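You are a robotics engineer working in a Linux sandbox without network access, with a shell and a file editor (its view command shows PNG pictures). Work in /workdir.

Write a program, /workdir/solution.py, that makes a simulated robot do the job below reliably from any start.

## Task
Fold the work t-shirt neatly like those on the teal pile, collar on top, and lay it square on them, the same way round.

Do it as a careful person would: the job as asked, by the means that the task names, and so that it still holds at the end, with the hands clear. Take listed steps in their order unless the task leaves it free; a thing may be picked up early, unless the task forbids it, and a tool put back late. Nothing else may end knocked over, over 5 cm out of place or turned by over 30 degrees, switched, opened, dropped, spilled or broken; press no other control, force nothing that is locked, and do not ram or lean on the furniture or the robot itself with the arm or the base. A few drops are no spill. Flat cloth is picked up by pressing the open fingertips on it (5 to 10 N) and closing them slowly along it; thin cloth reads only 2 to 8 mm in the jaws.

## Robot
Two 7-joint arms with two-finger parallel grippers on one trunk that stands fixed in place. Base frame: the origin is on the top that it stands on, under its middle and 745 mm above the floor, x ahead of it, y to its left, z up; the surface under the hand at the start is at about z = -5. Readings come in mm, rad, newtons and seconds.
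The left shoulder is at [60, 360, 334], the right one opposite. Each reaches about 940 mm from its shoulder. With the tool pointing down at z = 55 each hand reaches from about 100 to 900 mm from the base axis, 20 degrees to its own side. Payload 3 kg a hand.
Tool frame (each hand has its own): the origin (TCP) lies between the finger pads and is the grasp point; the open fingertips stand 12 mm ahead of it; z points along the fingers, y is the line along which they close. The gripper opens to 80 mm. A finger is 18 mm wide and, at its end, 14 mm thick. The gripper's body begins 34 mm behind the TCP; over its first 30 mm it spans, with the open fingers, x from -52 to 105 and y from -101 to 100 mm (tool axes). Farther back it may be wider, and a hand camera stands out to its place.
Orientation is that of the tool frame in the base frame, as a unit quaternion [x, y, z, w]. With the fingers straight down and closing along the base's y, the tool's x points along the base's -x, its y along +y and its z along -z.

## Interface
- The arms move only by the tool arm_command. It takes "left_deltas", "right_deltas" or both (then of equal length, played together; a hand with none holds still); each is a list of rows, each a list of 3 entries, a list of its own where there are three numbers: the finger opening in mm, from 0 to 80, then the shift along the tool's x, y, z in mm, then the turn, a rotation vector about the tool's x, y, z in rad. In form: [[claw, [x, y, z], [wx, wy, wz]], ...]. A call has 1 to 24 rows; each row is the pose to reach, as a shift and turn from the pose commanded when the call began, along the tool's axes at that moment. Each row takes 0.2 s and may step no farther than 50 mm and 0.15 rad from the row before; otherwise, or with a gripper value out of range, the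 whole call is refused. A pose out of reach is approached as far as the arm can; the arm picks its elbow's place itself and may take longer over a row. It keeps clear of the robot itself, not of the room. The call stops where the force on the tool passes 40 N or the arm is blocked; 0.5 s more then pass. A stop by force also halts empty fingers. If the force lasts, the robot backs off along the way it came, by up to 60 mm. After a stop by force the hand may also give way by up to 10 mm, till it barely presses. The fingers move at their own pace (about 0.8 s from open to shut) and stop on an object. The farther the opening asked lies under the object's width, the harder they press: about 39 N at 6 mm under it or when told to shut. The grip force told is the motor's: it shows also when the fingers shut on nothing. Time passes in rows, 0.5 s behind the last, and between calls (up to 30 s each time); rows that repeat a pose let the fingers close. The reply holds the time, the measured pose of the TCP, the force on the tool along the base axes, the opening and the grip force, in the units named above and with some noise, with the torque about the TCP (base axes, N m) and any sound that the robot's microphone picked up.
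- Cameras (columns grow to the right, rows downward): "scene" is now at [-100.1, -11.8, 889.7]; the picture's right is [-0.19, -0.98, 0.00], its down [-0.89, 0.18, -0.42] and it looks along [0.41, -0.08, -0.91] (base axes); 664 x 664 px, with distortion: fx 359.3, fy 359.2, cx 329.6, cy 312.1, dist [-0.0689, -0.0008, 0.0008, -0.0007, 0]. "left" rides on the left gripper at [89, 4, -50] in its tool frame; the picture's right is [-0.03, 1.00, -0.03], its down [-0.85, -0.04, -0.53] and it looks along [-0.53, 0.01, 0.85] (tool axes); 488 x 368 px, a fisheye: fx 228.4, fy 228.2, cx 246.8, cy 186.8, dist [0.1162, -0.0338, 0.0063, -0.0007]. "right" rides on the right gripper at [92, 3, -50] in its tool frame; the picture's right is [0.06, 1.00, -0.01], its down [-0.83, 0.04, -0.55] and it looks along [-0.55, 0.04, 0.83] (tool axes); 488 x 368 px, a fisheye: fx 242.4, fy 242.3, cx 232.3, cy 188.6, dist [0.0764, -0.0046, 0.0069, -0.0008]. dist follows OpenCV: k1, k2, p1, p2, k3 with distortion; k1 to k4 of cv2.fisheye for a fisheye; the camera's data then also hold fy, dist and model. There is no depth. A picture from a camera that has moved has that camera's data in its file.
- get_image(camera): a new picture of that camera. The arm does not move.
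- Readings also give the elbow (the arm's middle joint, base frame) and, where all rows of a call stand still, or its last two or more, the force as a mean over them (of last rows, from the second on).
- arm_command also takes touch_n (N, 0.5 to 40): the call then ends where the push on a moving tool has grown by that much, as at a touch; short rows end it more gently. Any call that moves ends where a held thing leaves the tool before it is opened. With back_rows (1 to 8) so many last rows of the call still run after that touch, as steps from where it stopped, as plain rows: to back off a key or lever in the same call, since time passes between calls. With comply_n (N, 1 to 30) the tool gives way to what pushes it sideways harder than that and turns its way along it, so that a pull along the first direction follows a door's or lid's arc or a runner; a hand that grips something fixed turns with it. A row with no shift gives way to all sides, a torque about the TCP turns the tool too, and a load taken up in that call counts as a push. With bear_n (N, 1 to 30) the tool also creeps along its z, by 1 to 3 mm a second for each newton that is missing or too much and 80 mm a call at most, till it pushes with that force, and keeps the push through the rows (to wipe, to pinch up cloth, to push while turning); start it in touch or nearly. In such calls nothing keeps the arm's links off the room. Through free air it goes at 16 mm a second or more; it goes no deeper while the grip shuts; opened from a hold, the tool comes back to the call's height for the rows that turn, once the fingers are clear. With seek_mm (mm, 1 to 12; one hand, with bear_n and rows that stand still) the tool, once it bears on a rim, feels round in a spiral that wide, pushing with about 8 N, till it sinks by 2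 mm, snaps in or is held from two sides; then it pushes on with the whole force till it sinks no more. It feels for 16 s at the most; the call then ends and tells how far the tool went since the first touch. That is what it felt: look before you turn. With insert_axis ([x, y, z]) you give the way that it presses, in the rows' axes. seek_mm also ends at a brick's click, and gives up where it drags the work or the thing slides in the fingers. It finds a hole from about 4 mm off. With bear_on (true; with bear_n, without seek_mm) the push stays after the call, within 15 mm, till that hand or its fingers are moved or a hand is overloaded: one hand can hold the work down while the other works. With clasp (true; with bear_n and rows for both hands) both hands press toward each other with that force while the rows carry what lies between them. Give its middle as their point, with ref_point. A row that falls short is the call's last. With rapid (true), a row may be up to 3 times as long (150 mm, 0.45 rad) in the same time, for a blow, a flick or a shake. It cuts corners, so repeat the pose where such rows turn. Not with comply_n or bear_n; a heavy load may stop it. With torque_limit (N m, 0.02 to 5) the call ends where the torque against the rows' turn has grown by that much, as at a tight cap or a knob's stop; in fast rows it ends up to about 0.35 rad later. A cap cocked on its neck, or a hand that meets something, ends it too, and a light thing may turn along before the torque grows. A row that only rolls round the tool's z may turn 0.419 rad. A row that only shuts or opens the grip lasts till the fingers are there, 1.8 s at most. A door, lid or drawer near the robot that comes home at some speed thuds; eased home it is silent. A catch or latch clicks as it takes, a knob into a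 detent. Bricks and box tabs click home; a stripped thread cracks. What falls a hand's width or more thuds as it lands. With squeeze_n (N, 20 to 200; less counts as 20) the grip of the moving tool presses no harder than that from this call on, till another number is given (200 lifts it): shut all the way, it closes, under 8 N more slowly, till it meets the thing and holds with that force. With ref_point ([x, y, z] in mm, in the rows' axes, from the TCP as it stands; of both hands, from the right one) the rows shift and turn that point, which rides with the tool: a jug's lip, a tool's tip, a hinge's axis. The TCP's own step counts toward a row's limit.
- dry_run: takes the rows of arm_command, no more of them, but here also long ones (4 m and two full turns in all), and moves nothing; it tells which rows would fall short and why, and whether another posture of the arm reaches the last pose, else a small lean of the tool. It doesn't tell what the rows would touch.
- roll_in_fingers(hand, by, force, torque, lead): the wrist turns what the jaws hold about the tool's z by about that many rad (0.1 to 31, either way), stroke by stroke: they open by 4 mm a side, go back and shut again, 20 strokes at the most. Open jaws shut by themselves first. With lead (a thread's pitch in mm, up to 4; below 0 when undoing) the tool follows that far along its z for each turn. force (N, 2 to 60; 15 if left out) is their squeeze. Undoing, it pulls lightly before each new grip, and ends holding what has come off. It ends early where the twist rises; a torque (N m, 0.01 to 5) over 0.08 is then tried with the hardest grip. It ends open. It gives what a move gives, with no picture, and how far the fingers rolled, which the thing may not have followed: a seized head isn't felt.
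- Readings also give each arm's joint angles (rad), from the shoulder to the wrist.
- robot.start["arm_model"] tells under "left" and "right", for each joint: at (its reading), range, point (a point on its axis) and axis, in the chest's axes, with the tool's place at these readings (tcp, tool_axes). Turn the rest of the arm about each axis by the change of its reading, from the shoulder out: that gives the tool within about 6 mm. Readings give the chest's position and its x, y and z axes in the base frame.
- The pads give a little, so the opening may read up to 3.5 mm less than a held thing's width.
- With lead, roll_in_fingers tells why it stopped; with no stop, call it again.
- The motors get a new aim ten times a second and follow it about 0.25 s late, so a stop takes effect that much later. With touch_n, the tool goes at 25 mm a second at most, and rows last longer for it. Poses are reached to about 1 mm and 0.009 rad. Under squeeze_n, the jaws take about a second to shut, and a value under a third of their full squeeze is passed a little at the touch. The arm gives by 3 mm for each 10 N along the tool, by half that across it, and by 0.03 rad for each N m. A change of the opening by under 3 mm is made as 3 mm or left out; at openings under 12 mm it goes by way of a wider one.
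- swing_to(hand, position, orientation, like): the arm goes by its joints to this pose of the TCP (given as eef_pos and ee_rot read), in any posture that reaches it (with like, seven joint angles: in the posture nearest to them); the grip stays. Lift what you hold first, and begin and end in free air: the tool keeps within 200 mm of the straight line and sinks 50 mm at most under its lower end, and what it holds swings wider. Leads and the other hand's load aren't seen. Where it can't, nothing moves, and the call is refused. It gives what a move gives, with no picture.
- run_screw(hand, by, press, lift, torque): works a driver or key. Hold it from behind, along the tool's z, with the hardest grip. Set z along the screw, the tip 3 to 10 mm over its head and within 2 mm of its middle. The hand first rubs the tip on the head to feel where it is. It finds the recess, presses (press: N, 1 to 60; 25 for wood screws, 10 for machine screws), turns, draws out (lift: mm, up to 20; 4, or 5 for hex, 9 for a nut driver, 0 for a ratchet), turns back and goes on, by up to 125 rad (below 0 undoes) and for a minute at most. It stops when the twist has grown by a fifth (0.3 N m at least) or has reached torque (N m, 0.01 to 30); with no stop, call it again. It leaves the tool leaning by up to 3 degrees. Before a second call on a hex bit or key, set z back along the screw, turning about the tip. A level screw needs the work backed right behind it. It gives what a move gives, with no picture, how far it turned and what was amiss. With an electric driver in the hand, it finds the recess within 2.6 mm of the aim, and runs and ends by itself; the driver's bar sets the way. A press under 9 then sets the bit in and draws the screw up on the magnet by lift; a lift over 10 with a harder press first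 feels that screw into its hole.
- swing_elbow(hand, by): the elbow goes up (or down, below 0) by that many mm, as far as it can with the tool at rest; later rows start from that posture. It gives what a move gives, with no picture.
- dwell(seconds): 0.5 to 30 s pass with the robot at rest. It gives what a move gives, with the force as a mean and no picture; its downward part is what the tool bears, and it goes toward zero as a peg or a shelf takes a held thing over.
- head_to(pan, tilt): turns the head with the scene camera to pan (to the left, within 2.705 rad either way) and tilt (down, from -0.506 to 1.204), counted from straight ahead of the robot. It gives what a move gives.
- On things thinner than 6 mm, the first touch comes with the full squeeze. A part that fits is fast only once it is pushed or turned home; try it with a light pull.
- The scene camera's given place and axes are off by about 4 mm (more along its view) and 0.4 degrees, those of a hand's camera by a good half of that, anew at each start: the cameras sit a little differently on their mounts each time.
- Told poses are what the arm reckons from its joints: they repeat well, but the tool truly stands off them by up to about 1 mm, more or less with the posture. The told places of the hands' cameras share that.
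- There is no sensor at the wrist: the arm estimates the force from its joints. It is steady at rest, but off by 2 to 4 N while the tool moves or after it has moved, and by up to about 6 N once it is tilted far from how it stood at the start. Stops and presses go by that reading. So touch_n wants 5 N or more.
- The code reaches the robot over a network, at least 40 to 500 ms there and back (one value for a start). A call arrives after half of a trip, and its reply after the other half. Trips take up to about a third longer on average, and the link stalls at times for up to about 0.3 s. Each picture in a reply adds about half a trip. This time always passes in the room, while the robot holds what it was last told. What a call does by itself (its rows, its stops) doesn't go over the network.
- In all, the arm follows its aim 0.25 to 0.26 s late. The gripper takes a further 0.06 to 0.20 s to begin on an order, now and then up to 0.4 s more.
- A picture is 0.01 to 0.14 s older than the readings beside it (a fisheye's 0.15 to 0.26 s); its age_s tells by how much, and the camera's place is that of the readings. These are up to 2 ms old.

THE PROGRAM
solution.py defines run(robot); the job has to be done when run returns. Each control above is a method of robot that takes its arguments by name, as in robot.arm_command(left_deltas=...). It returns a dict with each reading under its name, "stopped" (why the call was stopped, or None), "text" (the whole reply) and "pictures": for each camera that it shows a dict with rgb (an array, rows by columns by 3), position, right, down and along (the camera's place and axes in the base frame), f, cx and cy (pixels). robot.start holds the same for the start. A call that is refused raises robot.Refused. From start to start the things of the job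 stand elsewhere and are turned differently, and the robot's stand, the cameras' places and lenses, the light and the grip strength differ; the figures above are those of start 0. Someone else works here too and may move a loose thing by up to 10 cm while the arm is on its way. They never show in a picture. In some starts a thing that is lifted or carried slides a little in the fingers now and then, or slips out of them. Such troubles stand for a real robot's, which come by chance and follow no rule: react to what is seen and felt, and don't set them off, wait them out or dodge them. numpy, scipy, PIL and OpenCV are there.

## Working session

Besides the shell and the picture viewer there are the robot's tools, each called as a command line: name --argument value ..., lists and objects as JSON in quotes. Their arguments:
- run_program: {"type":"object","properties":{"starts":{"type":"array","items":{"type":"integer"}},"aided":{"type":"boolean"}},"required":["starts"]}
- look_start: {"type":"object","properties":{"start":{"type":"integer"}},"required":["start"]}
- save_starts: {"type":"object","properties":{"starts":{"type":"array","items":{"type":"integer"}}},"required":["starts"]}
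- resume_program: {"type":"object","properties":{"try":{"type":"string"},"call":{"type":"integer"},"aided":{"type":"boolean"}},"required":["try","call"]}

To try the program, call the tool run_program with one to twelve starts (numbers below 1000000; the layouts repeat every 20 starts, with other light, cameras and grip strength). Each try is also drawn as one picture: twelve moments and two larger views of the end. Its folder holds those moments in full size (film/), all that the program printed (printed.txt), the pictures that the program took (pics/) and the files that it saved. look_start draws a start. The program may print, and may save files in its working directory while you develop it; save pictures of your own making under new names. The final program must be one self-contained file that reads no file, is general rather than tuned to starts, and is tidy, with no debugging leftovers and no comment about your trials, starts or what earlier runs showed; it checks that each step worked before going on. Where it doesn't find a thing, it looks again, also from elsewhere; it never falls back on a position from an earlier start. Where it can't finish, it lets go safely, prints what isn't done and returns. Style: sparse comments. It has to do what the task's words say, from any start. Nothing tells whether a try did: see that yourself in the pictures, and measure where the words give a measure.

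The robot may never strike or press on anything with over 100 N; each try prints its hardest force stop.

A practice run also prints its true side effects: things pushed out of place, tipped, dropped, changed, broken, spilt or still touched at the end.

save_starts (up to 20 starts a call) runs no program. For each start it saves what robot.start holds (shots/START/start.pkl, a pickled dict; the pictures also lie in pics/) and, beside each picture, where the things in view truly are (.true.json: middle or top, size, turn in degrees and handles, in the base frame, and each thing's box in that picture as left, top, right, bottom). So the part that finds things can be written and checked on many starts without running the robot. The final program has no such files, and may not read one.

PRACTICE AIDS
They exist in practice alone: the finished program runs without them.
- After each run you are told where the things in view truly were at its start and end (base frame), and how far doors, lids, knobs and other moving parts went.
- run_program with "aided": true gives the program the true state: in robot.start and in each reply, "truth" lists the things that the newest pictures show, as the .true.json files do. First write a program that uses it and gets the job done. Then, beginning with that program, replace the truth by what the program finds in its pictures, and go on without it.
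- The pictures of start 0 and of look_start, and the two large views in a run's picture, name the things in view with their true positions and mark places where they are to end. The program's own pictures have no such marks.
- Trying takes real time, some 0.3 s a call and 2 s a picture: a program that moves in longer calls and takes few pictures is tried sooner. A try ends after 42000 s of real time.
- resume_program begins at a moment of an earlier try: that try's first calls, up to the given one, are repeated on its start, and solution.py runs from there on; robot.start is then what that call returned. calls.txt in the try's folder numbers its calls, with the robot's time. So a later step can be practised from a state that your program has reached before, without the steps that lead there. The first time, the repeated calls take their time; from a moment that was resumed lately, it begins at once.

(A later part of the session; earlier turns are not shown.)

run_program --starts '[11,19,0]' --aided true

```text
start 11: the program ran to its end; ended at 50 s after 18 calls; force stops 0; side effects: none; picture: runs/016_start11/film.png
truly, at the start (base frame, mm): work t-shirt middle [353.0, 11.0, 7.0], its own corners (two of the hem, then the upper outer ends) [[615.0, -180.0, -1.0], [625.0, 283.0, 10.0], [223.0, 321.0, 11.0], [235.0, -348.0, 4.0]], the middle of its top edge [122.0, -20.0, -1.0], 72% lying open; folded work t-shirt middle [459.0, 531.0, 26.0], turned 85.0 degrees; folded work t-shirt middle [454.0, 540.0, 6.0], turned 83.0 degrees
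truly, at the end (base frame, mm): work t-shirt middle [353.0, 11.0, 7.0], its own corners (two of the hem, then the upper outer ends) [[615.0, -180.0, -1.0], [625.0, 283.0, 10.0], [223.0, 321.0, 11.0], [235.0, -348.0, 4.0]], the middle of its top edge [122.0, -20.0, -1.0], 72% lying open
PILE 30.0 [461. 532.] -5.2 349 272
PINCH [(0.0, 29, 2), (0.0, 6, 1)] SHORT 155 25 [135. 496.]
  NOTE 18 right hand out of reach, approached as far as the arm can: row 1 (row 1: the arm would meet the other arm; short by 27.0 mm and 0.052 rad) [0.14, 0.766, 1.229, 0.913, -0.627, 1.878, -2.124] [-0.483, -0.991, 0.866, 2.231, 0.593, 1.295, 0.262]
WANTED {'left': array([ 314.,  387.,  490., -104.,   -2.,   -8.]), 'right': array([278., 247., 490.,  76.,   5.,  21.])}
EXC air an arm cannot reach its place
END 18 49.4 wall 33

start 19: the program ran to its end; ended at 49 s after 27 calls; force stops 0; side effects: none; picture: runs/016_start19/film.png
truly, at the start (base frame, mm): work t-shirt middle [419.0, 41.0, 3.0], its own corners (two of the hem, then the upper outer ends) [[712.0, -97.0, -5.0], [635.0, 359.0, 6.0], [233.0, 321.0, 7.0], [370.0, -334.0, 0.0]], the middle of its top edge [198.0, -33.0, -5.0], 72% lying open; folded work t-shirt middle [407.0, 602.0, 23.0], turned 103.0 degrees; folded work t-shirt middle [402.0, 602.0, 2.0], turned 101.0 degrees
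truly, at the end (base frame, mm): work t-shirt middle [419.0, 41.0, 3.0], its own corners (two of the hem, then the upper outer ends) [[712.0, -97.0, -5.0], [635.0, 359.0, 6.0], [233.0, 321.0, 7.0], [370.0, -334.0, 0.0]], the middle of its top edge [198.0, -33.0, -5.0], 72% lying open
PILE 27.0 [410. 605.] 12.7 348 271
PINCH [(0.0, 24, 1), (0.0, 24, 0)] SHORT 230 70 [206. 337.]
END 27 48.9 wall 37

start 0: the program ran to its end; ended at 42 s after 18 calls; force stops 0; side effects: none; picture: runs/016_start0/film.png
truly, at the start (base frame, mm): work t-shirt middle [350.0, -5.0, 6.0], its own corners (two of the hem, then the upper outer ends) [[630.0, -169.0, -3.0], [593.0, 292.0, 9.0], [189.0, 290.0, 9.0], [269.0, -375.0, 2.0]], the middle of its top edge [124.0, -59.0, -3.0], 72% lying open
truly, at the end (base frame, mm): work t-shirt middle [350.0, -5.0, 6.0], its own corners (two of the hem, then the upper outer ends) [[630.0, -169.0, -3.0], [593.0, 292.0, 9.0], [189.0, 290.0, 9.0], [269.0, -375.0, 2.0]], the middle of its top edge [124.0, -59.0, -3.0], 72% lying open
PILE 26.0 [415. 540.] 5.5 349 272
PINCH [(0.0, 7, -1), (0.0, 8, 0)] SHORT 135 55 [169. 406.]
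  NOTE 18 right hand out of reach, approached as far as the arm can: row 1 (row 1: the arm would meet the other arm; short by 24.0 mm and 0.052 rad) [0.173, 0.775, 1.176, 0.92, -0.661, 1.649, -2.079] [0.094, -0.621, 0.443, 2.307, 0.07, 1.072, 0.506]
WANTED {'left': array([329., 339., 490., -92.,  -0.,  -8.]), 'right': array([323., 195., 490.,  88.,   1.,  21.])}
EXC air an arm cannot reach its place
END 18 41.4 wall 28
```

```bash
cd /workdir && ls && ls runs dev && cat src/c_job.py
```

```text
dev
pics
runs
shots
solution.py
src
start0
dev:
build.py
chain.py
devrun.py
e1.py
e2.py
e3.py
e4.py
fz.py
lg.sh
lib0.py
old_job_facedown.py
seg0.py
sheet.py
t1.py
t2.py
t3.py
tv.py
vis.py
x_air.py
x_air2.py
x_dry.py
x_pinch.py

runs:
002_start1
003_start3
004_start3
005_start11
005_start3
006_start11
007_start11
008_start0
008_start10
008_start11
008_start15
008_start19
008_start2
009_start11
010_start0
010_start11
010_start19
011_start0
011_start11
011_start19
012_start0
012_start1
012_start3
012_start4
012_start5
012_start6
012_start8
012_start9
013_start0
013_start11
013_start19
013_start3
014_start11
015_start0
015_start11
015_start19
015_start3
016_start0
016_start11
016_start19


# ---------------------------------------------------------------- the job

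def eye_pose(place, height, yaw, tilt=16):
    """The pose that puts a hand's camera at that place, looking more steeply down by tilt."""
    p = pose(place, height, yaw, -tilt * unit(yaw))
    p[:3] -= attitude(p).apply([90, 0, -50])
    return p


class Job:
    def __init__(self, robot):
        self.arms = Arms(robot)
        self.level = -5.0  # of the table, till the fingers have felt it

    def look(self, stations, height):
        self.arms.move(*stations, stations[-1])
        return View([self.arms.picture(hand) for hand in stations[-1]], height)

    def survey(self):
        view = View([self.arms.picture("scene")], self.level + 5)
        shirt, pile = view.patches()[:2]
        self.spread, self.table = find_spread_shirt(shirt), find_table(view, shirt)
        self.pile_at = pile.middle

    def measure_pile(self):
        arms, cameras = self.arms, []
        for side in (-170, 0):
            station = {"left": eye_pose(self.pile_at + [-50, side], self.level + 520, 0, 18)}
            arms.move(station, station)
            cameras.append(arms.picture("left"))
        patch = View(cameras[1:], self.level + 40).patch_at(self.pile_at)
        self.pile_top = top_height(cameras, within(patch.points, patch.middle, 110)[::3])
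        self.pile = find_folded(View(cameras[1:], self.pile_top).patch_at(patch.middle))
        print('PILE', self.pile_top, self.pile.frame.at(self.pile.length / 2, 0).round(), round(self.pile.frame.angle, 1), round(self.pile.length), round(self.pile.width))  #dbg

    def find_first_fold(self):
        spread, half = self.spread, self.pile.width / 2 - 1
        yaw = spread.frame.angle - 8
        view = self.look([{"left": pose((430, 60), 320, yaw), "right": pose((600, -250), 280, yaw)},
                          {"left": eye_pose(spread.frame.at(20, -50), self.level + 320, yaw),
                           "right": eye_pose(spread.hem_right + [-50, 0], self.level + 320, yaw, 8)}], self.level + 4)
        right, left = find_neck(view.patch_at(spread.frame.at(70, 0)), spread.frame.origin, 130)
        neck = Frame((right + left) / 2, heading(left - right) - 90)
        s, t = neck.of(view.patch_at(neck.at(70, 0)).edge).T
        shoulder = neck.at(s[np.abs(t + half) < 4].min() + 20, -half)
        edge = view.patch_at(spread.hem_right).edge
        corner = farthest(within(edge, spread.hem_right, 100), unit(yaw - 40))
        hem = Frame(corner, heading(spread.hem_left - spread.hem_right) - 90)
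        inward = norm(spread.hem_left - spread.hem_right) / 2 - half
        s, t = hem.of(edge).T
        self.spots = {"left": pose(shoulder, self.level + 3, neck.angle),
                      "right": pose(hem.at(s[np.abs(t - inward) < 4].max() - 25, inward), self.level + 3, hem.angle)}
        self.table = Frame(self.table.origin + corner - spread.hem_right, self.table.angle)

    def lift_by_first_fold(self):
        arms = self.arms
        arms.pinch(self.spots, margin=14)
        self.level = np.mean([arms.reading[hand + "_eef_pos"][2] for hand in HANDS]) - FINGERTIP - 2
        left, right = (self.spots[hand][:2] for hand in HANDS)

        def line(middle, height, angle, length):
            return {hand: pose(middle + side * length / 2 * unit(angle), self.level + height, angle)
                    for hand, side in zip(HANDS, (-1, 1))}

        angle, length = self.table.angle - 90, norm(right - left)
        middle = self.table.at(-300, 370)
        arms.carry(line((left + right) / 2 + [40, 0], 150, heading(right - left) - 12, length + 25),
                   line(middle + [60, 0], 400, angle / 2, length + 70),
                   line(middle, 550, angle, length + 140), step=38)

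        def pull():
            return (arms.force("left") - arms.force("right"))[:2] @ unit(angle) / 2

        for self.span in np.arange(length + 165, length + 300, 12):
            arms.carry(line(middle, 550, angle, self.span), line(middle, 550, angle, self.span))
            print(round(self.span), round(pull(), 1), end=';')  #dbg
            if pull() > 4:
                break

    def lay_strip(self):
        arms, table = self.arms, self.table
        room = -table.of(SHOULDER["right"][:2])[0]
        self.bench = bench = Frame(table.at(-np.clip(room - 570, 30, 130), 80), table.angle)

        def line(s, height, slack=0, lean=0):
            return {hand: pose(bench.at(s, t), self.level + height, bench.angle - 90, lean * bench.axes[0])
                    for hand, t in zip(HANDS, (self.span - slack / 2, slack / 2))}

        width = self.pile.width
        arms.carry(line(-240, 525), line(-240, 520), line(-235, 510), line(-75, 380), line(0, width + 38),
                   line(0, width + 12), line(-60, width - 38, 5), line(82 - width, 90, 10, 10),
                   line(18 - width, 24, 20, 18), step=25)
        arms.set_grip(34)
        arms.move(line(5 - width, 80, 0, 10))

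    def find_strip(self):
        arms, bench = self.arms, self.bench
        arms.grip = {hand: OPEN for hand in HANDS}
        view = self.look([{"left": eye_pose(bench.at(-137, 570), self.level + 420, bench.angle - 90),
                           "right": eye_pose(bench.at(-170, 110), self.level + 420, bench.angle)}], self.level + 8)
        patch = view.patch_at(bench.at(-137, 330))
        self.strip = strip = find_folded(patch)
        s, t = strip.frame.of(patch.edge).T
        fold = self.pile.length + 12
        self.spots = {hand: strip.frame.at(fold, np.median(t[(np.abs(s - fold) < 25) & (side * t > 0)]) - side * 65)
                      for hand, side in zip(HANDS, (1, -1))}
        print('STRIP', bench.of(strip.frame.origin).round(), round(strip.frame.angle - bench.angle, 1), round(strip.length), [(round(t[abs(s - q) < 6].min()), round(t[abs(s - q) < 6].max())) for q in (70, 200, 360, 640)], 'neck', strip.frame.of(find_neck(patch, strip.frame.origin, 130)).round().tolist())  #dbg

    def lift_by_middle(self):
        arms, strip = self.arms, self.strip
        middle, self.span = np.mean(list(self.spots.values()), 0), norm(self.spots["left"] - self.spots["right"])
        arms.move(self.across(middle, 220, strip.frame.angle, 160))
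        arms.pinch(self.across(middle, 7, strip.frame.angle))
        arms.carry(self.across(middle, 450, strip.frame.angle), step=35)
        arms.picture("left"), arms.picture("right")  #dbg

    def across(self, middle, height, angle, wider=0, lean=0):
        frame = Frame(middle, angle)
        return {hand: pose(frame.at(0, side * (self.span + wider) / 2), self.level + height, angle - side * 90,
                           lean * frame.axes[0] - side * apart * frame.axes[1])
                for hand, side, apart in (("left", 1, 8), ("right", -1, 22))}

    def lay_on_pile(self):
        arms, pile = self.arms, self.pile
        length, top, angle = pile.length + 12, self.pile_top + 9 - self.level, pile.frame.angle
        way = {11: 25, 3: 25, 0: 55, 19: 70, 5: 90, 4: 55}[V]
        for short in range(0, 300, 5):
            frame = Frame(pile.frame.at(-6, 0) - short * unit(angle + way), angle)
            if norm(frame.at(length - 20, -self.span / 2) - SHOULDER["right"][:2]) < 860:
                break
        print('SHORT', short, way, frame.origin.round())  #dbg
        self.packet = Folded(frame, length, pile.width)

        def station(s, height):
            return self.across(frame.at(s, 0), top + height, angle)

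        start = (arms.pose["left"][:2] + arms.pose["right"][:2]) / 2
        arms.carry(self.across(start + [0, 200], 450, angle - 30), self.across(frame.at(90, -80), 450, angle),
                   station(0, length + 40), step=35)
        arms.carry(station(-10, length + 30), station(20, length - 10), station(length - 90, 100),
                   station(length - 20, 34), step=25)
        arms.picture("left"), arms.picture("right")  #dbg
        arms.set_grip(40)
        arms.move({"left": raised(arms.pose, 80)["left"], "right": arms.pose["right"] + [-10, -30, 70, 0, 0, 0]})
        self.look_at_pile({"right": pose((450, 0), 250, 60)})

    def look_at_pile(self, other={}):
        arms, pile = self.arms, self.pile
        for side in (-120, 40):
            station = {"left": eye_pose(pile.frame.at(100, side), self.level + 520, pile.frame.angle - 90, 28), **other}
            arms.move(station, station)
            arms.picture("left")

    def slide(self):
        arms, packet, pile = self.arms, self.packet, self.pile
        frame = Frame(packet.frame.at(packet.length / 2, 0), packet.frame.angle)
        shift = frame.of(pile.frame.at(pile.length / 2, 0)) + 1e-6
        half = np.array([packet.length, packet.width]) / 2
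        axis = np.argmax(np.abs(shift) / half)
        spot = np.clip(shift / abs(shift[axis]) * (half[axis] - 25), 45 - half, half - 45)
        spot[axis] = np.sign(shift[axis]) * (half[axis] - 25)
        yaw = frame.angle - 90 * (axis == 0)
        arms.grip["left"] = OPEN
        arms.move({"left": pose(frame.at(*spot), self.pile_top + 150, yaw)})
        arms.pinch({"left": pose(frame.at(*spot), self.pile_top + 22, yaw)}, margin=12)
        z = arms.pose["left"][2]
        arms.move({"left": pose(frame.at(*spot), z + 12, yaw)}, {"left": pose(frame.at(*(spot + shift)), z + 12, yaw)}, step=15)
        arms.set_grip(44, ["left"])
        arms.move({"left": raised(arms.pose, 80)["left"]})
        self.look_at_pile()


STEPS = ["survey", "measure_pile", "find_first_fold", "lift_by_first_fold", "lay_strip", "find_strip", "lift_by_middle", "lay_on_pile", "slide"]
```

```bash
cd /workdir && cat src/b_move.py
```

```text
# ---------------------------------------------------------------- moving

SHOULDER = {"left": np.array([60.0, 360.0, 334.0]), "right": np.array([60.0, -360.0, 334.0])}
FINGERS_DOWN = Rotation.from_quat([0, 1, 0, 0])
OPEN = 48.0
FINGERTIP = 13.0


def pose(place, z, yaw, lean=(0, 0)):
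    """A hand's pose: its camera looks toward yaw, and its fingers lean from straight down along lean."""
    return np.array([*place, z, yaw, *lean], float)


def raised(poses, by):
    return {hand: p + [0, 0, by, 0, 0, 0] for hand, p in poses.items()}


def attitude(poses):
    yaw, lean_x, lean_y = np.radians(poses[..., 3:]).T
    return (Rotation.from_rotvec(np.stack([lean_y, -lean_x, 0 * yaw], -1))
            * Rotation.from_rotvec(np.stack([0 * yaw, 0 * yaw, yaw], -1)) * FINGERS_DOWN)


def leaned_to_reach(hand, poses, level_jaws=False):
    """The poses with the least further lean that brings the wrist within the arm's span."""
    offset = poses[:, None, :3] - SHOULDER[hand]
    extra = np.array(sorted(np.arange(-42, 60, 0.5), key=abs))[:, None]
    way = poses[:, 3] if level_jaws else np.degrees(np.arctan2(offset[:, 0, 1], offset[:, 0, 0]))
    lean = poses[:, None, 4:] + extra * unit(way).T[:, None]
    size = np.linalg.norm(lean, axis=-1, keepdims=True) + 1e-9
    fingers = np.concatenate([np.sin(np.radians(size)) * lean / size, -np.cos(np.radians(size))], -1)
    wrist = offset - 207 * fingers
    span = np.hypot((wrist * fingers).sum(-1), np.linalg.norm(np.cross(wrist, fingers), axis=-1) - 88)
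    best = np.abs(span - np.clip(span, 220, 700)).argmin(1)
    return np.c_[poses[:, :4], lean[np.arange(len(poses)), best]]


class Arms:
    """Moves the hands and keeps track of what they were last told."""

    def __init__(self, robot):
        self.robot, self.reading = robot, robot.start
        self.pose = {hand: self.measured(hand, 0) for hand in HANDS}
        self.grip = {hand: OPEN for hand in HANDS}

    def measured(self, hand, about_yaw):
        turn = Rotation.from_quat(self.reading[hand + "_ee_rot"])
        fingers = turn.apply([0, 0, 1])
        lean = np.degrees(np.arccos(np.clip(-fingers[2], -1, 1))) * unit(heading(fingers))
        yaw = -np.degrees((attitude(pose((0, 0), 0, 0, lean)).inv() * turn).as_rotvec()[2])
        x, y, z = self.reading[hand + "_eef_pos"]
        return pose((x, y), z, about_yaw + wrapped(yaw - about_yaw), lean)

    def force(self, hand):
        return np.array(self.reading[hand + "_force"])

    def holds(self, hand):
        return self.grip[hand] == 0 and self.reading[hand + "_opening"] > 0.9

    def play(self, tracks, **options):
        """Sends rows of poses. Tells whether a touch ended them."""
        for first in range(0, len(next(iter(tracks.values()))), 24):
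            parts = {hand: track[first:first + 24] for hand, track in tracks.items()}
            rows = {}
            for hand, part in parts.items():
                back = attitude(self.pose[hand]).inv()
                shifts = back.apply(part[:, :3] - self.pose[hand][:3]).tolist()
                turns = (back * attitude(part)).as_rotvec().tolist()
                rows[hand + "_deltas"] = [[self.grip[hand], *row] for row in zip(shifts, turns)]
            self.reading = self.robot.arm_command(**rows, **options)
            stopped = self.reading["stopped"]
            touched = bool(stopped) and "as much as was asked" in stopped
            short = any(norm(part[-1, :3] - self.reading[hand + "_eef_pos"]) > 12 for hand, part in parts.items())
            for hand, part in parts.items():
                got = part[np.linalg.norm(part[:, :3] - self.reading[hand + "_eef_pos"], axis=1).argmin()]
                if touched:
                    self.pose[hand] = pose(got[:2], self.reading[hand + "_eef_pos"][2], got[3], got[4:])
                elif stopped or short:
                    self.pose[hand] = self.measured(hand, got[3])
                else:
                    self.pose[hand] = part[-1].copy()
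            if touched:
                return True
            if stopped or short:
                print('WANTED', {h: p[-1].round() for h, p in parts.items()})  #dbg
                raise Failed(stopped or "an arm cannot reach its place")
        return False

    def follow(self, keys, poses_at, step, **options):
        """Moves through the keys in even rows; poses_at gives the hands' poses for an array of keys."""
        def poses(a, b, shares):
            return {hand: leaned_to_reach(hand, p) for hand, p in poses_at(a + np.outer(shares, b - a)).items()}

        legs, fine = [], np.linspace(0, 1, 41)
        for a, b in zip(keys, keys[1:]):
            cost = np.zeros(len(fine) - 1)
            for p in poses(a, b, fine).values():
                turn = (attitude(p[:-1]).inv() * attitude(p[1:])).magnitude()
                cost = np.max([cost, np.linalg.norm(np.diff(p[:, :3], axis=0), axis=1) / step, turn / 0.125], 0)
            total = np.r_[0, np.cumsum(cost + 1e-6)]
            marks = np.linspace(0, total[-1], int(np.ceil(total[-1])) + 1)[1:]
            legs.append(poses(a, b, np.interp(marks, total, fine)))
        return self.play({hand: np.vstack([leg[hand] for leg in legs]) for hand in legs[0]}, **options)

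    def move(self, *stations, step=45, **options):
        """Moves through stations, each of which holds a pose for the same hands."""
        hands = list(stations[0])
        keys = [np.concatenate([station[hand] for hand in hands]) for station in (self.pose, *stations)]
        return self.follow(keys, lambda k: dict(zip(hands, np.hsplit(k, len(hands)))), step, **options)

    def carry(self, *stations, step=30):
        """Like move, but the line between the hands turns instead of cutting the corner."""
        def key(station):
            left, right = station["left"], station["right"]
            line = right[:2] - left[:2]
            return np.r_[(left[:2] + right[:2]) / 2, heading(line), norm(line), left[2:], right[2:]]

        def poses_at(k):
            half = (unit(k[:, 2]) * k[:, 3] / 2).T
            return {"left": np.c_[k[:, :2] - half, k[:, 4:8]], "right": np.c_[k[:, :2] + half, k[:, 8:]]}

        self.follow([key(station) for station in (self.pose, *stations)], poses_at, step)
        if not all(self.holds(hand) for hand in HANDS):
            raise Failed("the shirt slipped out of a hand")

    def set_grip(self, opening, hands=HANDS, **options):
        self.grip.update({hand: float(opening) for hand in hands})
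        self.play({hand: self.pose[hand][None] for hand in hands}, **options)

    def press(self, hands, depth):
        """Lowers the open fingertips onto the cloth. An arm is stiffer near its base, so goes more gently there."""
        deeper = {}
        for hand in hands:
            give = np.clip((norm(self.pose[hand][:2] - SHOULDER[hand][:2]) - 300) / 200, 0, 1)
            if not self.move({hand: raised(self.pose, -depth)[hand]}, step=1.5 + 2 * give, touch_n=6):
                raise Failed("the fingers feel nothing under the cloth")
            deeper[hand] = raised(self.pose, -0.5 - 2 * give)[hand]
        self.move(deeper)

    def pinch(self, spots, margin=5):
        """Pinches up the cloth at poses whose height is that of its top, give or take the margin."""
        spots = {hand: leaned_to_reach(hand, p[None], level_jaws=True)[0] for hand, p in spots.items()}
        self.move(raised(spots, 75), raised(spots, FINGERTIP + margin + 12), raised(spots, FINGERTIP + margin))
        self.press(list(spots), 2 * margin + 12)
        self.set_grip(0, spots, squeeze_n=30)
        print('PINCH', [(self.reading[h + '_opening'], round(self.reading[h + '_gripper_force']), round(self.force(h)[2])) for h in spots], end=' ')  #dbg
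        if not all(self.holds(hand) for hand in spots):
            raise Failed("the fingers did not catch the cloth")

    def picture(self, name):
        camera = dict(self.robot.get_image(camera=name)["pictures"][name])
        if name in HANDS:
            camera["tool"] = attitude(self.pose[name])
        return camera
```

```bash
cd /workdir && cat src/a_see.py
```

```text
"""Fold the work t-shirt like those on the pile and lay it on them.

Lengths are in mm and angles in degrees, in the base frame.
"""
from collections import namedtuple

import cv2
import numpy as np
from scipy import ndimage
from scipy.spatial.transform import Rotation

HANDS = ("left", "right")


class Failed(Exception):
    """A step that did not work out."""


def unit(angle):
    return np.array([np.cos(np.radians(angle)), np.sin(np.radians(angle))])


def heading(v):
    return float(np.degrees(np.arctan2(v[1], v[0])))


def wrapped(angle):
    return (angle + 180) % 360 - 180


def norm(v):
    return float(np.linalg.norm(v))


class Frame:
    """Axes on the table: s runs from a shirt's collar to its hem, t to the left of that."""

    def __init__(self, origin, angle):
        self.origin, self.angle = np.array(origin, float), angle
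        self.axes = np.array([unit(angle), unit(angle + 90)])

    def at(self, s, t):
        return self.origin + s * self.axes[0] + t * self.axes[1]

    def of(self, points):
        return (np.asarray(points) - self.origin) @ self.axes.T


def fit_line(x, y, tolerance=4.0):
    """Slope and offset of the line that most of the points lie on."""
    if len(x) < 8:
        raise Failed("too little of an edge is in view")
    i, j = np.random.default_rng(0).integers(len(x), size=(2, 300))
    apart = np.abs(x[i] - x[j]) > 0.2 * np.ptp(x)
    i, j = i[apart], j[apart]
    slope = (y[i] - y[j]) / (x[i] - x[j])
    miss = np.abs(y - y[i, None] - slope[:, None] * (x - x[i, None]))
    near = miss[np.minimum(miss, tolerance).sum(1).argmin()] < tolerance
    return np.polyfit(x[near], y[near], 1)


# ---------------------------------------------------------------- seeing

def project(camera, points):
    d = points - np.array(camera["position"])
    x, y, z = (d @ np.array(camera[axis]) for axis in ("right", "down", "along"))
    k = camera.get("dist", np.zeros(5))
    r = np.hypot(x, y) + 1e-9
    off_axis = np.arctan2(r, z)
    if camera.get("model") == "fisheye":
        scale = off_axis * np.polyval([*k[3::-1], 1], off_axis ** 2) / r
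        u, v = x * scale, y * scale
    else:
        a, b = x / np.maximum(z, 1), y / np.maximum(z, 1)
        r2 = a * a + b * b
        scale = np.polyval([k[4], k[1], k[0], 1], r2)
        u = a * scale + 2 * k[2] * a * b + k[3] * (r2 + 2 * a * a)
        v = b * scale + 2 * k[3] * a * b + k[2] * (r2 + 2 * b * b)
    u = camera["cx"] + camera["f"] * u
    v = camera["cy"] + camera.get("fy", camera["f"]) * v
    rows, columns = camera["rgb"].shape[:2]
    inside = (off_axis < 1.0) & (u > 1) & (u < columns - 2) & (v > 1) & (v < rows - 2)
    return u.astype(np.float32), v.astype(np.float32), inside


class View:
    """Pictures laid out on a level plane, with the teal cloth marked."""

    CELL = 2.0
    GRID = np.stack(np.meshgrid(np.arange(1000, -100, -CELL), np.arange(950, -750, -CELL),
                                indexing="ij"), -1)

    def __init__(self, cameras, height):
        shape = self.GRID.shape[:2]
        points = np.dstack([self.GRID, np.full(shape, height)])
        self.rgb, cloth, steepest = np.zeros((*shape, 3), np.float32), np.zeros(shape, bool), np.zeros(shape)
        for camera in cameras:
            u, v, seen = project(camera, points)
            rays = points - camera["position"]
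            if "tool" in camera:
                seen &= rays @ camera["tool"].apply([1, 0, 1.1]) > 0  # short of the fingers
            rgb = cv2.remap(np.float32(camera["rgb"]), u, v, cv2.INTER_LINEAR)
            steepness = seen * -rays[..., 2] / np.linalg.norm(rays, axis=-1)
            better = steepness > steepest
            self.rgb[better], cloth[better] = rgb[better], self.teal(rgb, seen)[better]
            steepest[better] = steepness[better]
        self.cloth = ndimage.binary_fill_holes(ndimage.binary_opening(cloth))
        self.clear = ndimage.binary_erosion(steepest > 0, iterations=3)

    @staticmethod
    def teal(rgb, seen):
        red, green, blue = cv2.split(cv2.GaussianBlur(rgb, (0, 0), 0.7))
        teal = (np.minimum(green, 1.2 * blue) - red) / (green + red + 10)
        sample, level = teal[seen][::7], 0.18
        for _ in range(3):
            if 0 < (sample > level).sum() < sample.size:
                level = 0.55 * np.median(sample[sample <= level]) + 0.45 * np.median(sample[sample > level])
        return teal > max(level, 0.09)

    def patches(self):
        """The pieces of cloth in view, the largest first."""
        labels, _ = ndimage.label(self.cloth)
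        areas = np.bincount(labels.ravel())[1:] * self.CELL ** 2
        return [Patch(self, labels == i + 1) for i in np.argsort(-areas) if areas[i] > 8000]

    def patch_at(self, point):
        for patch in self.patches():
            if np.linalg.norm(patch.points - point, axis=1).min() < 60:
                return patch
        raise Failed("no cloth is in view where it should be")


class Patch:
    """A piece of cloth: its inner points, its outline and the part of that in plain view."""

    def __init__(self, view, mask):
        self.mask = mask
        self.points = view.GRID[mask]
        self.middle = self.points.mean(0)
        self.area = len(self.points) * view.CELL ** 2
        contours, _ = cv2.findContours(np.uint8(mask), cv2.RETR_EXTERNAL, cv2.CHAIN_APPROX_NONE)
        columns, rows = max(contours, key=len)[:, 0].T
        self.outline = view.GRID[rows, columns]
        self.plain = view.clear[rows, columns]
        self.edge = self.outline[self.plain]

    def corners(self, arm=9):
        """Index and bend of each outward corner of the outline."""
        before = self.outline - np.roll(self.outline, arm, 0)
        after = np.roll(self.outline, -arm, 0) - self.outline
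        bend = np.degrees(np.angle((after @ [1, 1j]) * (before @ [1, -1j])))
        bend = ndimage.gaussian_filter1d(bend * np.sign(bend.sum()), 1, mode="wrap")
        peaks = (bend == ndimage.maximum_filter1d(bend, 2 * arm + 1, mode="wrap")) & (bend > 30) & self.plain
        return [(i, bend[i]) for i in np.flatnonzero(peaks)]


def farthest(points, direction):
    if not len(points):
        raise Failed("a corner of the shirt is not in view")
    reach = points @ direction
    return points[reach > reach.max() - 1.0].mean(0)


def within(points, centre, radius):
    return points[np.linalg.norm(points - centre, axis=1) < radius]


Spread = namedtuple("Spread", "frame neck_right neck_left hem_right hem_left")


def find_neck(patch, near, radius):
    """The two points of the collar: corners of the outline with a hollow between them."""
    best, best_score = None, 0
    corners = [(i, bend) for i, bend in patch.corners() if norm(patch.outline[i] - near) < radius]
    for i, bend_i in corners:
        for j, bend_j in corners:
            a, b = patch.outline[i], patch.outline[j]
            between = np.roll(patch.outline, -i, 0)[:(j - i) % len(patch.outline)]
            if not 115 < norm(a - b) < 195 or len(between) * View.CELL > 1.4 * norm(a - b):
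                continue
            inward = unit(heading(b - a) + 90)
            depth = np.median((between - a) @ inward) * np.sign((patch.middle - a) @ inward)
            if depth > 6 and min(bend_i, bend_j) > best_score:
                best, best_score = (a, b), min(bend_i, bend_j)
    if best is None:
        raise Failed("the shirt's collar cannot be made out")
    left = unit(heading(patch.middle - np.mean(best, 0)) + 90)
    return sorted(best, key=lambda point: point @ left)


def find_spread_shirt(patch):
    """The neck points and hem corners of a shirt that lies open."""
    neck = find_neck(patch, patch.middle, 1000)
    collar = np.mean(neck, 0)
    angle = heading(patch.middle - collar)
    hem = [farthest(patch.outline, unit(angle + turn)) for turn in (-35, 35)]
    if not 380 < norm(hem[1] - hem[0]) < 560:
        raise Failed("the shirt's hem cannot be made out")
    return Spread(Frame(collar, heading(np.mean(hem, 0) - collar)), *neck, *hem)


def find_table(view, patch):
    """The table's far right corner, as a frame whose s points out over the far edge."""
    distance = ndimage.distance_transform_edt(~patch.mask) * view.CELL
    colour = np.log(cv2.GaussianBlur(view.rgb, (0, 0), 1.5) + 10)
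    difference = colour - np.median(colour[(distance > 15) & (distance < 40)], 0)
    shade = difference.mean(-1)
    tint = np.linalg.norm(difference - shade[..., None], axis=-1)
    labels, _ = ndimage.label(ndimage.binary_opening((np.hypot(tint, 0.2 * shade) < 0.075) | (distance < 8),
                                                     iterations=3))
    top = Patch(view, labels == np.bincount(labels[patch.mask]).argmax())
    x, y = top.outline.T
    far = (x > patch.middle[0] + 100) & (np.abs(y - patch.middle[1]) < 400)
    angle = -np.degrees(np.arctan(fit_line(y[far], x[far])[0]))
    frame = Frame((0, 0), angle)
    s, t = frame.of(top.outline).T

    def commonest(values):
        if not len(values):
            raise Failed("the table's edges cannot be made out")
        return values[(np.abs(values - values[:, None]) < 4).sum(1).argmax()]

    edge = commonest(s[far])
    side = commonest(t[(s > edge - 450) & (t < frame.of(patch.middle)[1] - 250)])
    return Frame(frame.at(edge, side), angle)


Folded = namedtuple("Folded", "frame length width")


def find_folded(patch):
    """A shirt whose sides are folded in. Its frame starts level with the points of the collar."""
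    centre, (one, other), angle = cv2.minAreaRect(np.float32(patch.outline))
    angle += 90 * (other > one)
    s = Frame(centre, angle).of(patch.points)[:, 0]
    angle += 180 * ((s < s.min() + 30).sum() > (s > s.max() - 30).sum())
    frame = Frame(centre, wrapped(angle))
    s, t = frame.of(patch.edge).T
    body = (s > s.min() + 70) & (s < s.max() - 25)
    right, left = (fit_line(s[body & side], t[body & side]) for side in (t < 0, t > 0))
    slope, middle = (right + left) / 2
    width = left[1] - right[1]
    frame = Frame(frame.at(0, middle), frame.angle + np.degrees(np.arctan(slope)))
    s, t = frame.of(patch.outline).T
    collar = (s[t < 0].min() + s[t > 0].min()) / 2
    end = np.median(s[(s > 0) & (np.abs(t) < 0.4 * width)])
    return Folded(Frame(frame.at(collar, 0), frame.angle), end - collar, width)


def top_height(cameras, points):
    """The height at which two pictures agree best about the cloth over the points."""
    details = []
    for camera in cameras:
        grey = np.float32(camera["rgb"]).mean(-1)
        details.append(cv2.GaussianBlur(grey, (0, 0), 1.2) - cv2.GaussianBlur(grey, (0, 0), 8))

    def agreement(height):
        samples = []
        for camera, detail in zip(cameras, details):
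            u, v, _ = project(camera, np.c_[points, np.full(len(points), height)])
            samples.append(ndimage.map_coordinates(detail, [v, u], order=1))
        return np.corrcoef(samples)[0, 1]

    return max(np.arange(0, 160.0), key=agreement)
```

```bash
cd /workdir && cat dev/build.py dev/devrun.py dev/fz.py dev/sheet.py dev/lg.sh dev/x_air2.py
```

```text
"""build.py first last [run-folder-for-state] [extra.py] : dev build of solution.py"""
import sys,glob,re
src=''.join(open(f).read() for f in sorted(glob.glob('src/*.py')))
for x in sys.argv[3:]:
    if x.endswith('.py'): src+='\n'+open(x).read()
steps=eval(re.findall(r'^STEPS = (\[.*\])',src,re.M)[-1])
a,b=sys.argv[1:3];todo=steps[steps.index(a):steps.index(b)+1];state='';n=0
for x in sys.argv[3:]:
    if not x.endswith('.py'):
        x,_,nm=x.partition(':')
        n,state=open(f'runs/{x}/state_{nm or a}.txt').read().split('\n');print('resume',x,'call',n)
open('solution.py','w').write(src+f'\nTODO={todo!r}\nCALL0={n}\nSTATE={state!r}\n'+open('dev/devrun.py').read())
compile(open('solution.py').read(),'s','exec')


import pickle, base64, traceback, time
class Spy:
    def __init__(s, r, n=0): s.r = r; s.start = r.start; s.n = n; s.log = open('log.txt', 'w'); s.last = r.start
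    def __getattr__(s, k):
        f = getattr(s.r, k)
        if k == 'Refused': return f
        def call(**kw):
            s.n += 1; l = f(**kw)
            if k == 'get_image':
                print(s.n, 'pic', kw['camera'], file=s.log); return l
            s.last = l
            print(s.n, k[:3], kw.get('camera', ''), 't', l['time_s'], (l['stopped'] or '')[:60], *([f"| {h[0]} {l[h+'_eef_pos']} F{l[h+'_force']} o{l[h+'_opening']} g{l[h+'_gripper_force']}" for h in HANDS] if k != 'get_image' else []), file=s.log, flush=True)
            for x in l['text'].split('\n'):
                if k != 'get_image' and not x.startswith(('time_s', 'left_', 'right_', 'left joints', 'right joints', 'chest', 'head pan', 'stops so')) and 'as was asked' not in x: print('  NOTE', s.n, x[:170], l['left_joint angles'], l['right_joint angles'])
            return l
        return call
def run(robot):
    spy = Spy(robot, CALL0); job = Job(spy); t0 = time.time()
    global V
    V = int(np.linalg.norm(np.array(HOMES) - robot.start['left_eef_pos'], axis=1).argmin())
    if STATE:
        d = eval(STATE); job.arms.pose = d.pop('_pose'); job.arms.grip = d.pop('_grip'); job.__dict__.update(d)
    def rp(v):
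        if isinstance(v, Frame): return f'Frame({rp(v.origin)},{float(v.angle)})'
        if isinstance(v, np.ndarray): return f'np.array({v.tolist()})'
        if isinstance(v, dict): return '{' + ','.join(f'{k!r}:{rp(x)}' for k, x in v.items()) + '}'
        if hasattr(v, '_fields'): return type(v).__name__ + '(' + ','.join(map(rp, v)) + ')'
        if isinstance(v, (list, tuple)): return '[' + ','.join(map(rp, v)) + ']'
        if isinstance(v, np.generic): return repr(v.item())
        return repr(v) if isinstance(v, (int, float, str)) else 'None'
    for name in TODO or STEPS:
        d = {k: v for k, v in job.__dict__.items() if k != 'arms'}; d['_pose'] = job.arms.pose; d['_grip'] = job.arms.grip
        open(f'state_{name}.txt', 'w').write(f'{spy.n}\n' + rp(d))
        print(f'[{name} @{spy.n} t{spy.last["time_s"]:.0f}]', file=spy.log)
        try: getattr(job, name)()
        except Exception as e:
            print('EXC', name, traceback.format_exc()[-350:] if not isinstance(e, Failed) else e); break
    print('END', spy.n, spy.last['time_s'], 'wall', round(time.time() - t0))
HOMES = [[652.6, 241.7, 344.1], [618.7, 262.2, 242.1], [573.5, 213.1, 246.8], [542.6, 244.4, 250.6], [508.1, 154.9, 318.9], [578.4, 342.5, 244.9], [605.2, 223.5, 289.7], [635.7, 169.1, 298.5], [598.0, 276.6, 278.5], [565.2, 310.4, 286.9], [540.0, 147.2, 284.6], [552.0, 280.4, 272.9], [573.4, 228.3, 300.0], [531.5, 224.0, 268.5], [553.6, 268.1, 325.0], [550.2, 255.6, 304.0], [587.7, 195.9, 300.0], [580.8, 230.7, 307.2], [640.3, 245.3, 265.9], [540.2, 399.8, 244.0]]
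"""fz.py z x0 x1 y0 y1 res cols group... ; group = run:idx,idx (indices into the program's pictures): fused top views"""
import sys,glob,os;sys.path[:0]=['dev']
from vis import *
z,x0,x1,y0,y1,res=map(float,sys.argv[1:7]);cols=int(sys.argv[7]);ims=[]
X,Y=np.meshgrid(np.arange(x1,x0,-res),np.arange(y1,y0,-res),indexing='ij');P=np.stack([X,Y,0*X+z],-1)
for g in sys.argv[8:]:
    r,ix=g.split(':');f=[x for x in sorted(glob.glob(f'runs/{r}/pics/*.png')) if not os.path.basename(x).startswith('000')]
    out=None;best=0*X
    for i in map(int,ix.split(',')):
        c=load(f[i]);im=top(c,z,(x0,x1),(y0,y1),res);U,V=project(c,P);d=P-c['position']
        w=-d[...,2]/np.linalg.norm(d,axis=-1)*((U>0)&(U<c['rgb'].shape[1])&(V>0))*np.where((V<258)|('scene' in f[i]),1,.01)
        if out is None: out=im
        out[w>best]=im[w>best];best=np.maximum(best,w)
    cv2.putText(out,g,(30,out.shape[0]-6),0,.45,(0,0,0));ims.append(out)
while len(ims)%cols: ims.append(ims[0]*0)
cv2.imwrite('pics/t.png',np.vstack([np.hstack(ims[i:i+cols]) for i in range(0,len(ims),cols)]))
"""sheet.py run [cols] [first] [last]: the program's pictures in one sheet"""
import sys,glob,os,cv2,numpy as np
d=sys.argv[1];d=sorted(glob.glob('runs/*'))[int(d)] if d.startswith('-') else glob.glob(f'runs/{d}*')[0]
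cols=int(sys.argv[2]) if len(sys.argv)>2 else 3
f=[x for x in sorted(glob.glob(d+'/pics/*.png')) if not os.path.basename(x).startswith('000')]
if len(sys.argv)>3: f=f[int(sys.argv[3]):int(sys.argv[4]) if len(sys.argv)>4 else None]
ims=[]
for x in f:
    im=cv2.imread(x)
    if 'scene' in x: im=im[82:582]
    im=cv2.resize(im,(488,368),interpolation=cv2.INTER_CUBIC);cv2.putText(im,os.path.basename(x),(3,14),0,.5,(0,0,255));ims.append(im)
while len(ims)%cols: ims.append(ims[0]*0)
cv2.imwrite('pics/t.png',np.vstack([np.hstack(ims[i:i+cols]) for i in range(0,len(ims),cols)]))
sed -n "$2" runs/$1/log.txt | sed 's/stopped in row/ST/; s/: the force on the tool[a-z ]*//; s/ arm  t//; s/, / /g' | cut -c1-170
# motion check without touching the cloth
def air(self):
    self.level+=75;self.pile_top+=45;Arms.holds=lambda s,h:True
    Arms.press=lambda s,h,d:None
    room=-self.table.of(SHOULDER["right"][:2])[0];self.span=640
    self.arms.move({"left":pose(self.table.at(-300,690),550,self.table.angle-90),"right":pose(self.table.at(-300,50),550,self.table.angle-90)})
    self.lay_strip();b=self.bench
    self.arms.move({"left": eye_pose(b.at(-137, 570), 420, b.angle - 90),"right": eye_pose(b.at(-170, 110), 420, b.angle)})
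    self.strip=Folded(Frame(b.at(-137,665),b.angle-90),668,275);self.spots={'left':self.strip.frame.at(360,72),'right':self.strip.frame.at(360,-72)}
    self.level-=30
    self.lift_by_middle();self.lay_on_pile()
Job.air=air
STEPS = ["survey", "measure_pile", "air"]
```

```bash
cd /workdir && ls runs/006_start11 runs/006_start11/film runs/007_start11 runs/014_start11 && cat shots/0/pics/*scene*.true.json | head -60; cat dev/vis.py
```

```text
runs/006_start11:
calls.txt
film
film.png
pics
printed.txt
solution.py

runs/006_start11/film:
00_0s.png
01_6s.png
02_14s.png
03_25s.png
04_30s.png
05_39s.png
06_45s.png
07_46s.png
08_50s.png
09_56s.png
10_56s.png
11_58s.png

runs/007_start11:
calls.txt
film
film.png
pics
printed.txt
solution.py

runs/014_start11:
calls.txt
film
film.png
log.txt
pics
printed.txt
solution.py
state_dry.txt
{"time_s": 0.0, "things": [{"name": "work t-shirt", "centre": [350.0, -5.0, 6.0], "corners": [[202.0, 312.0, 8.0], [269.0, -375.0, 2.0], [630.0, -169.0, -3.0], [593.0, 292.0, 9.0]], "top_z": 41.0, "own_corners": [[630.0, -169.0, -3.0], [593.0, 292.0, 9.0], [189.0, 290.0, 9.0], [269.0, -375.0, 2.0]], "lies_open": 0.72, "neck": [124.0, -59.0, -3.0], "box": [186, 215, 440, 394]}]}import numpy as np, cv2, json, pickle
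def project(cam,P):
    d=np.asarray(P,float)-np.array(cam['position'])
    x=d@np.array(cam['right']);y=d@np.array(cam['down']);z=d@np.array(cam['along'])
    k=cam['dist']
    if cam['model']=='fisheye':
        r=np.hypot(x,y)+1e-9;t=np.arctan2(r,z)
        td=t*(1+k[0]*t**2+k[1]*t**4+k[2]*t**6+k[3]*t**8)
        u=x/r*td;v=y/r*td
        bad=t>1.4
    else:
        a=x/z;b=y/z;r2=a*a+b*b
        s=1+k[0]*r2+k[1]*r2**2+k[4]*r2**3
        u=a*s+2*k[2]*a*b+k[3]*(r2+2*a*a);v=b*s+k[2]*(r2+2*b*b)+2*k[3]*a*b
        bad=(z<=0)|(r2>3)
    U=cam['cx']+cam['f']*u;V=cam['cy']+cam['fy']*v
    return np.where(bad,-1e4,U),np.where(bad,-1e4,V)
def top(cam,z=-5,xr=(-250,1000),yr=(-700,900),res=2.0,grid=True):
    xs=np.arange(xr[1],xr[0],-res);ys=np.arange(yr[1],yr[0],-res)
    X,Y=np.meshgrid(xs,ys,indexing='ij')
    U,V=project(cam,np.stack([X,Y,np.full_like(X,z)],-1))
    im=cv2.remap(np.ascontiguousarray(cam['rgb'][...,::-1]),U.astype(np.float32),V.astype(np.float32),cv2.INTER_CUBIC)
    if grid:
        o=im.copy()
        for x in range(-200,1100,100):
            r=int((xr[1]-x)/res);cv2.line(o,(0,r),(im.shape[1],r),(0,0,255),1);cv2.putText(im,str(x),(2,r-2),0,.4,(0,0,255));cv2.putText(o,str(x),(2,r-2),0,.4,(0,0,255))
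        for y in range(-700,1000,100):
            c=int((yr[1]-y)/res);cv2.line(o,(c,0),(c,im.shape[0]),(0,0,255),1);cv2.putText(im,str(y),(c+2,12),0,.4,(0,0,255));cv2.putText(o,str(y),(c+2,12),0,.4,(0,0,255))
        im=cv2.addWeighted(im,.8,o,.2,0)
    return im
def load(p):
    c=json.load(open(p.replace('.png','.json')));c['rgb']=cv2.imread(p)[...,::-1];return c
```

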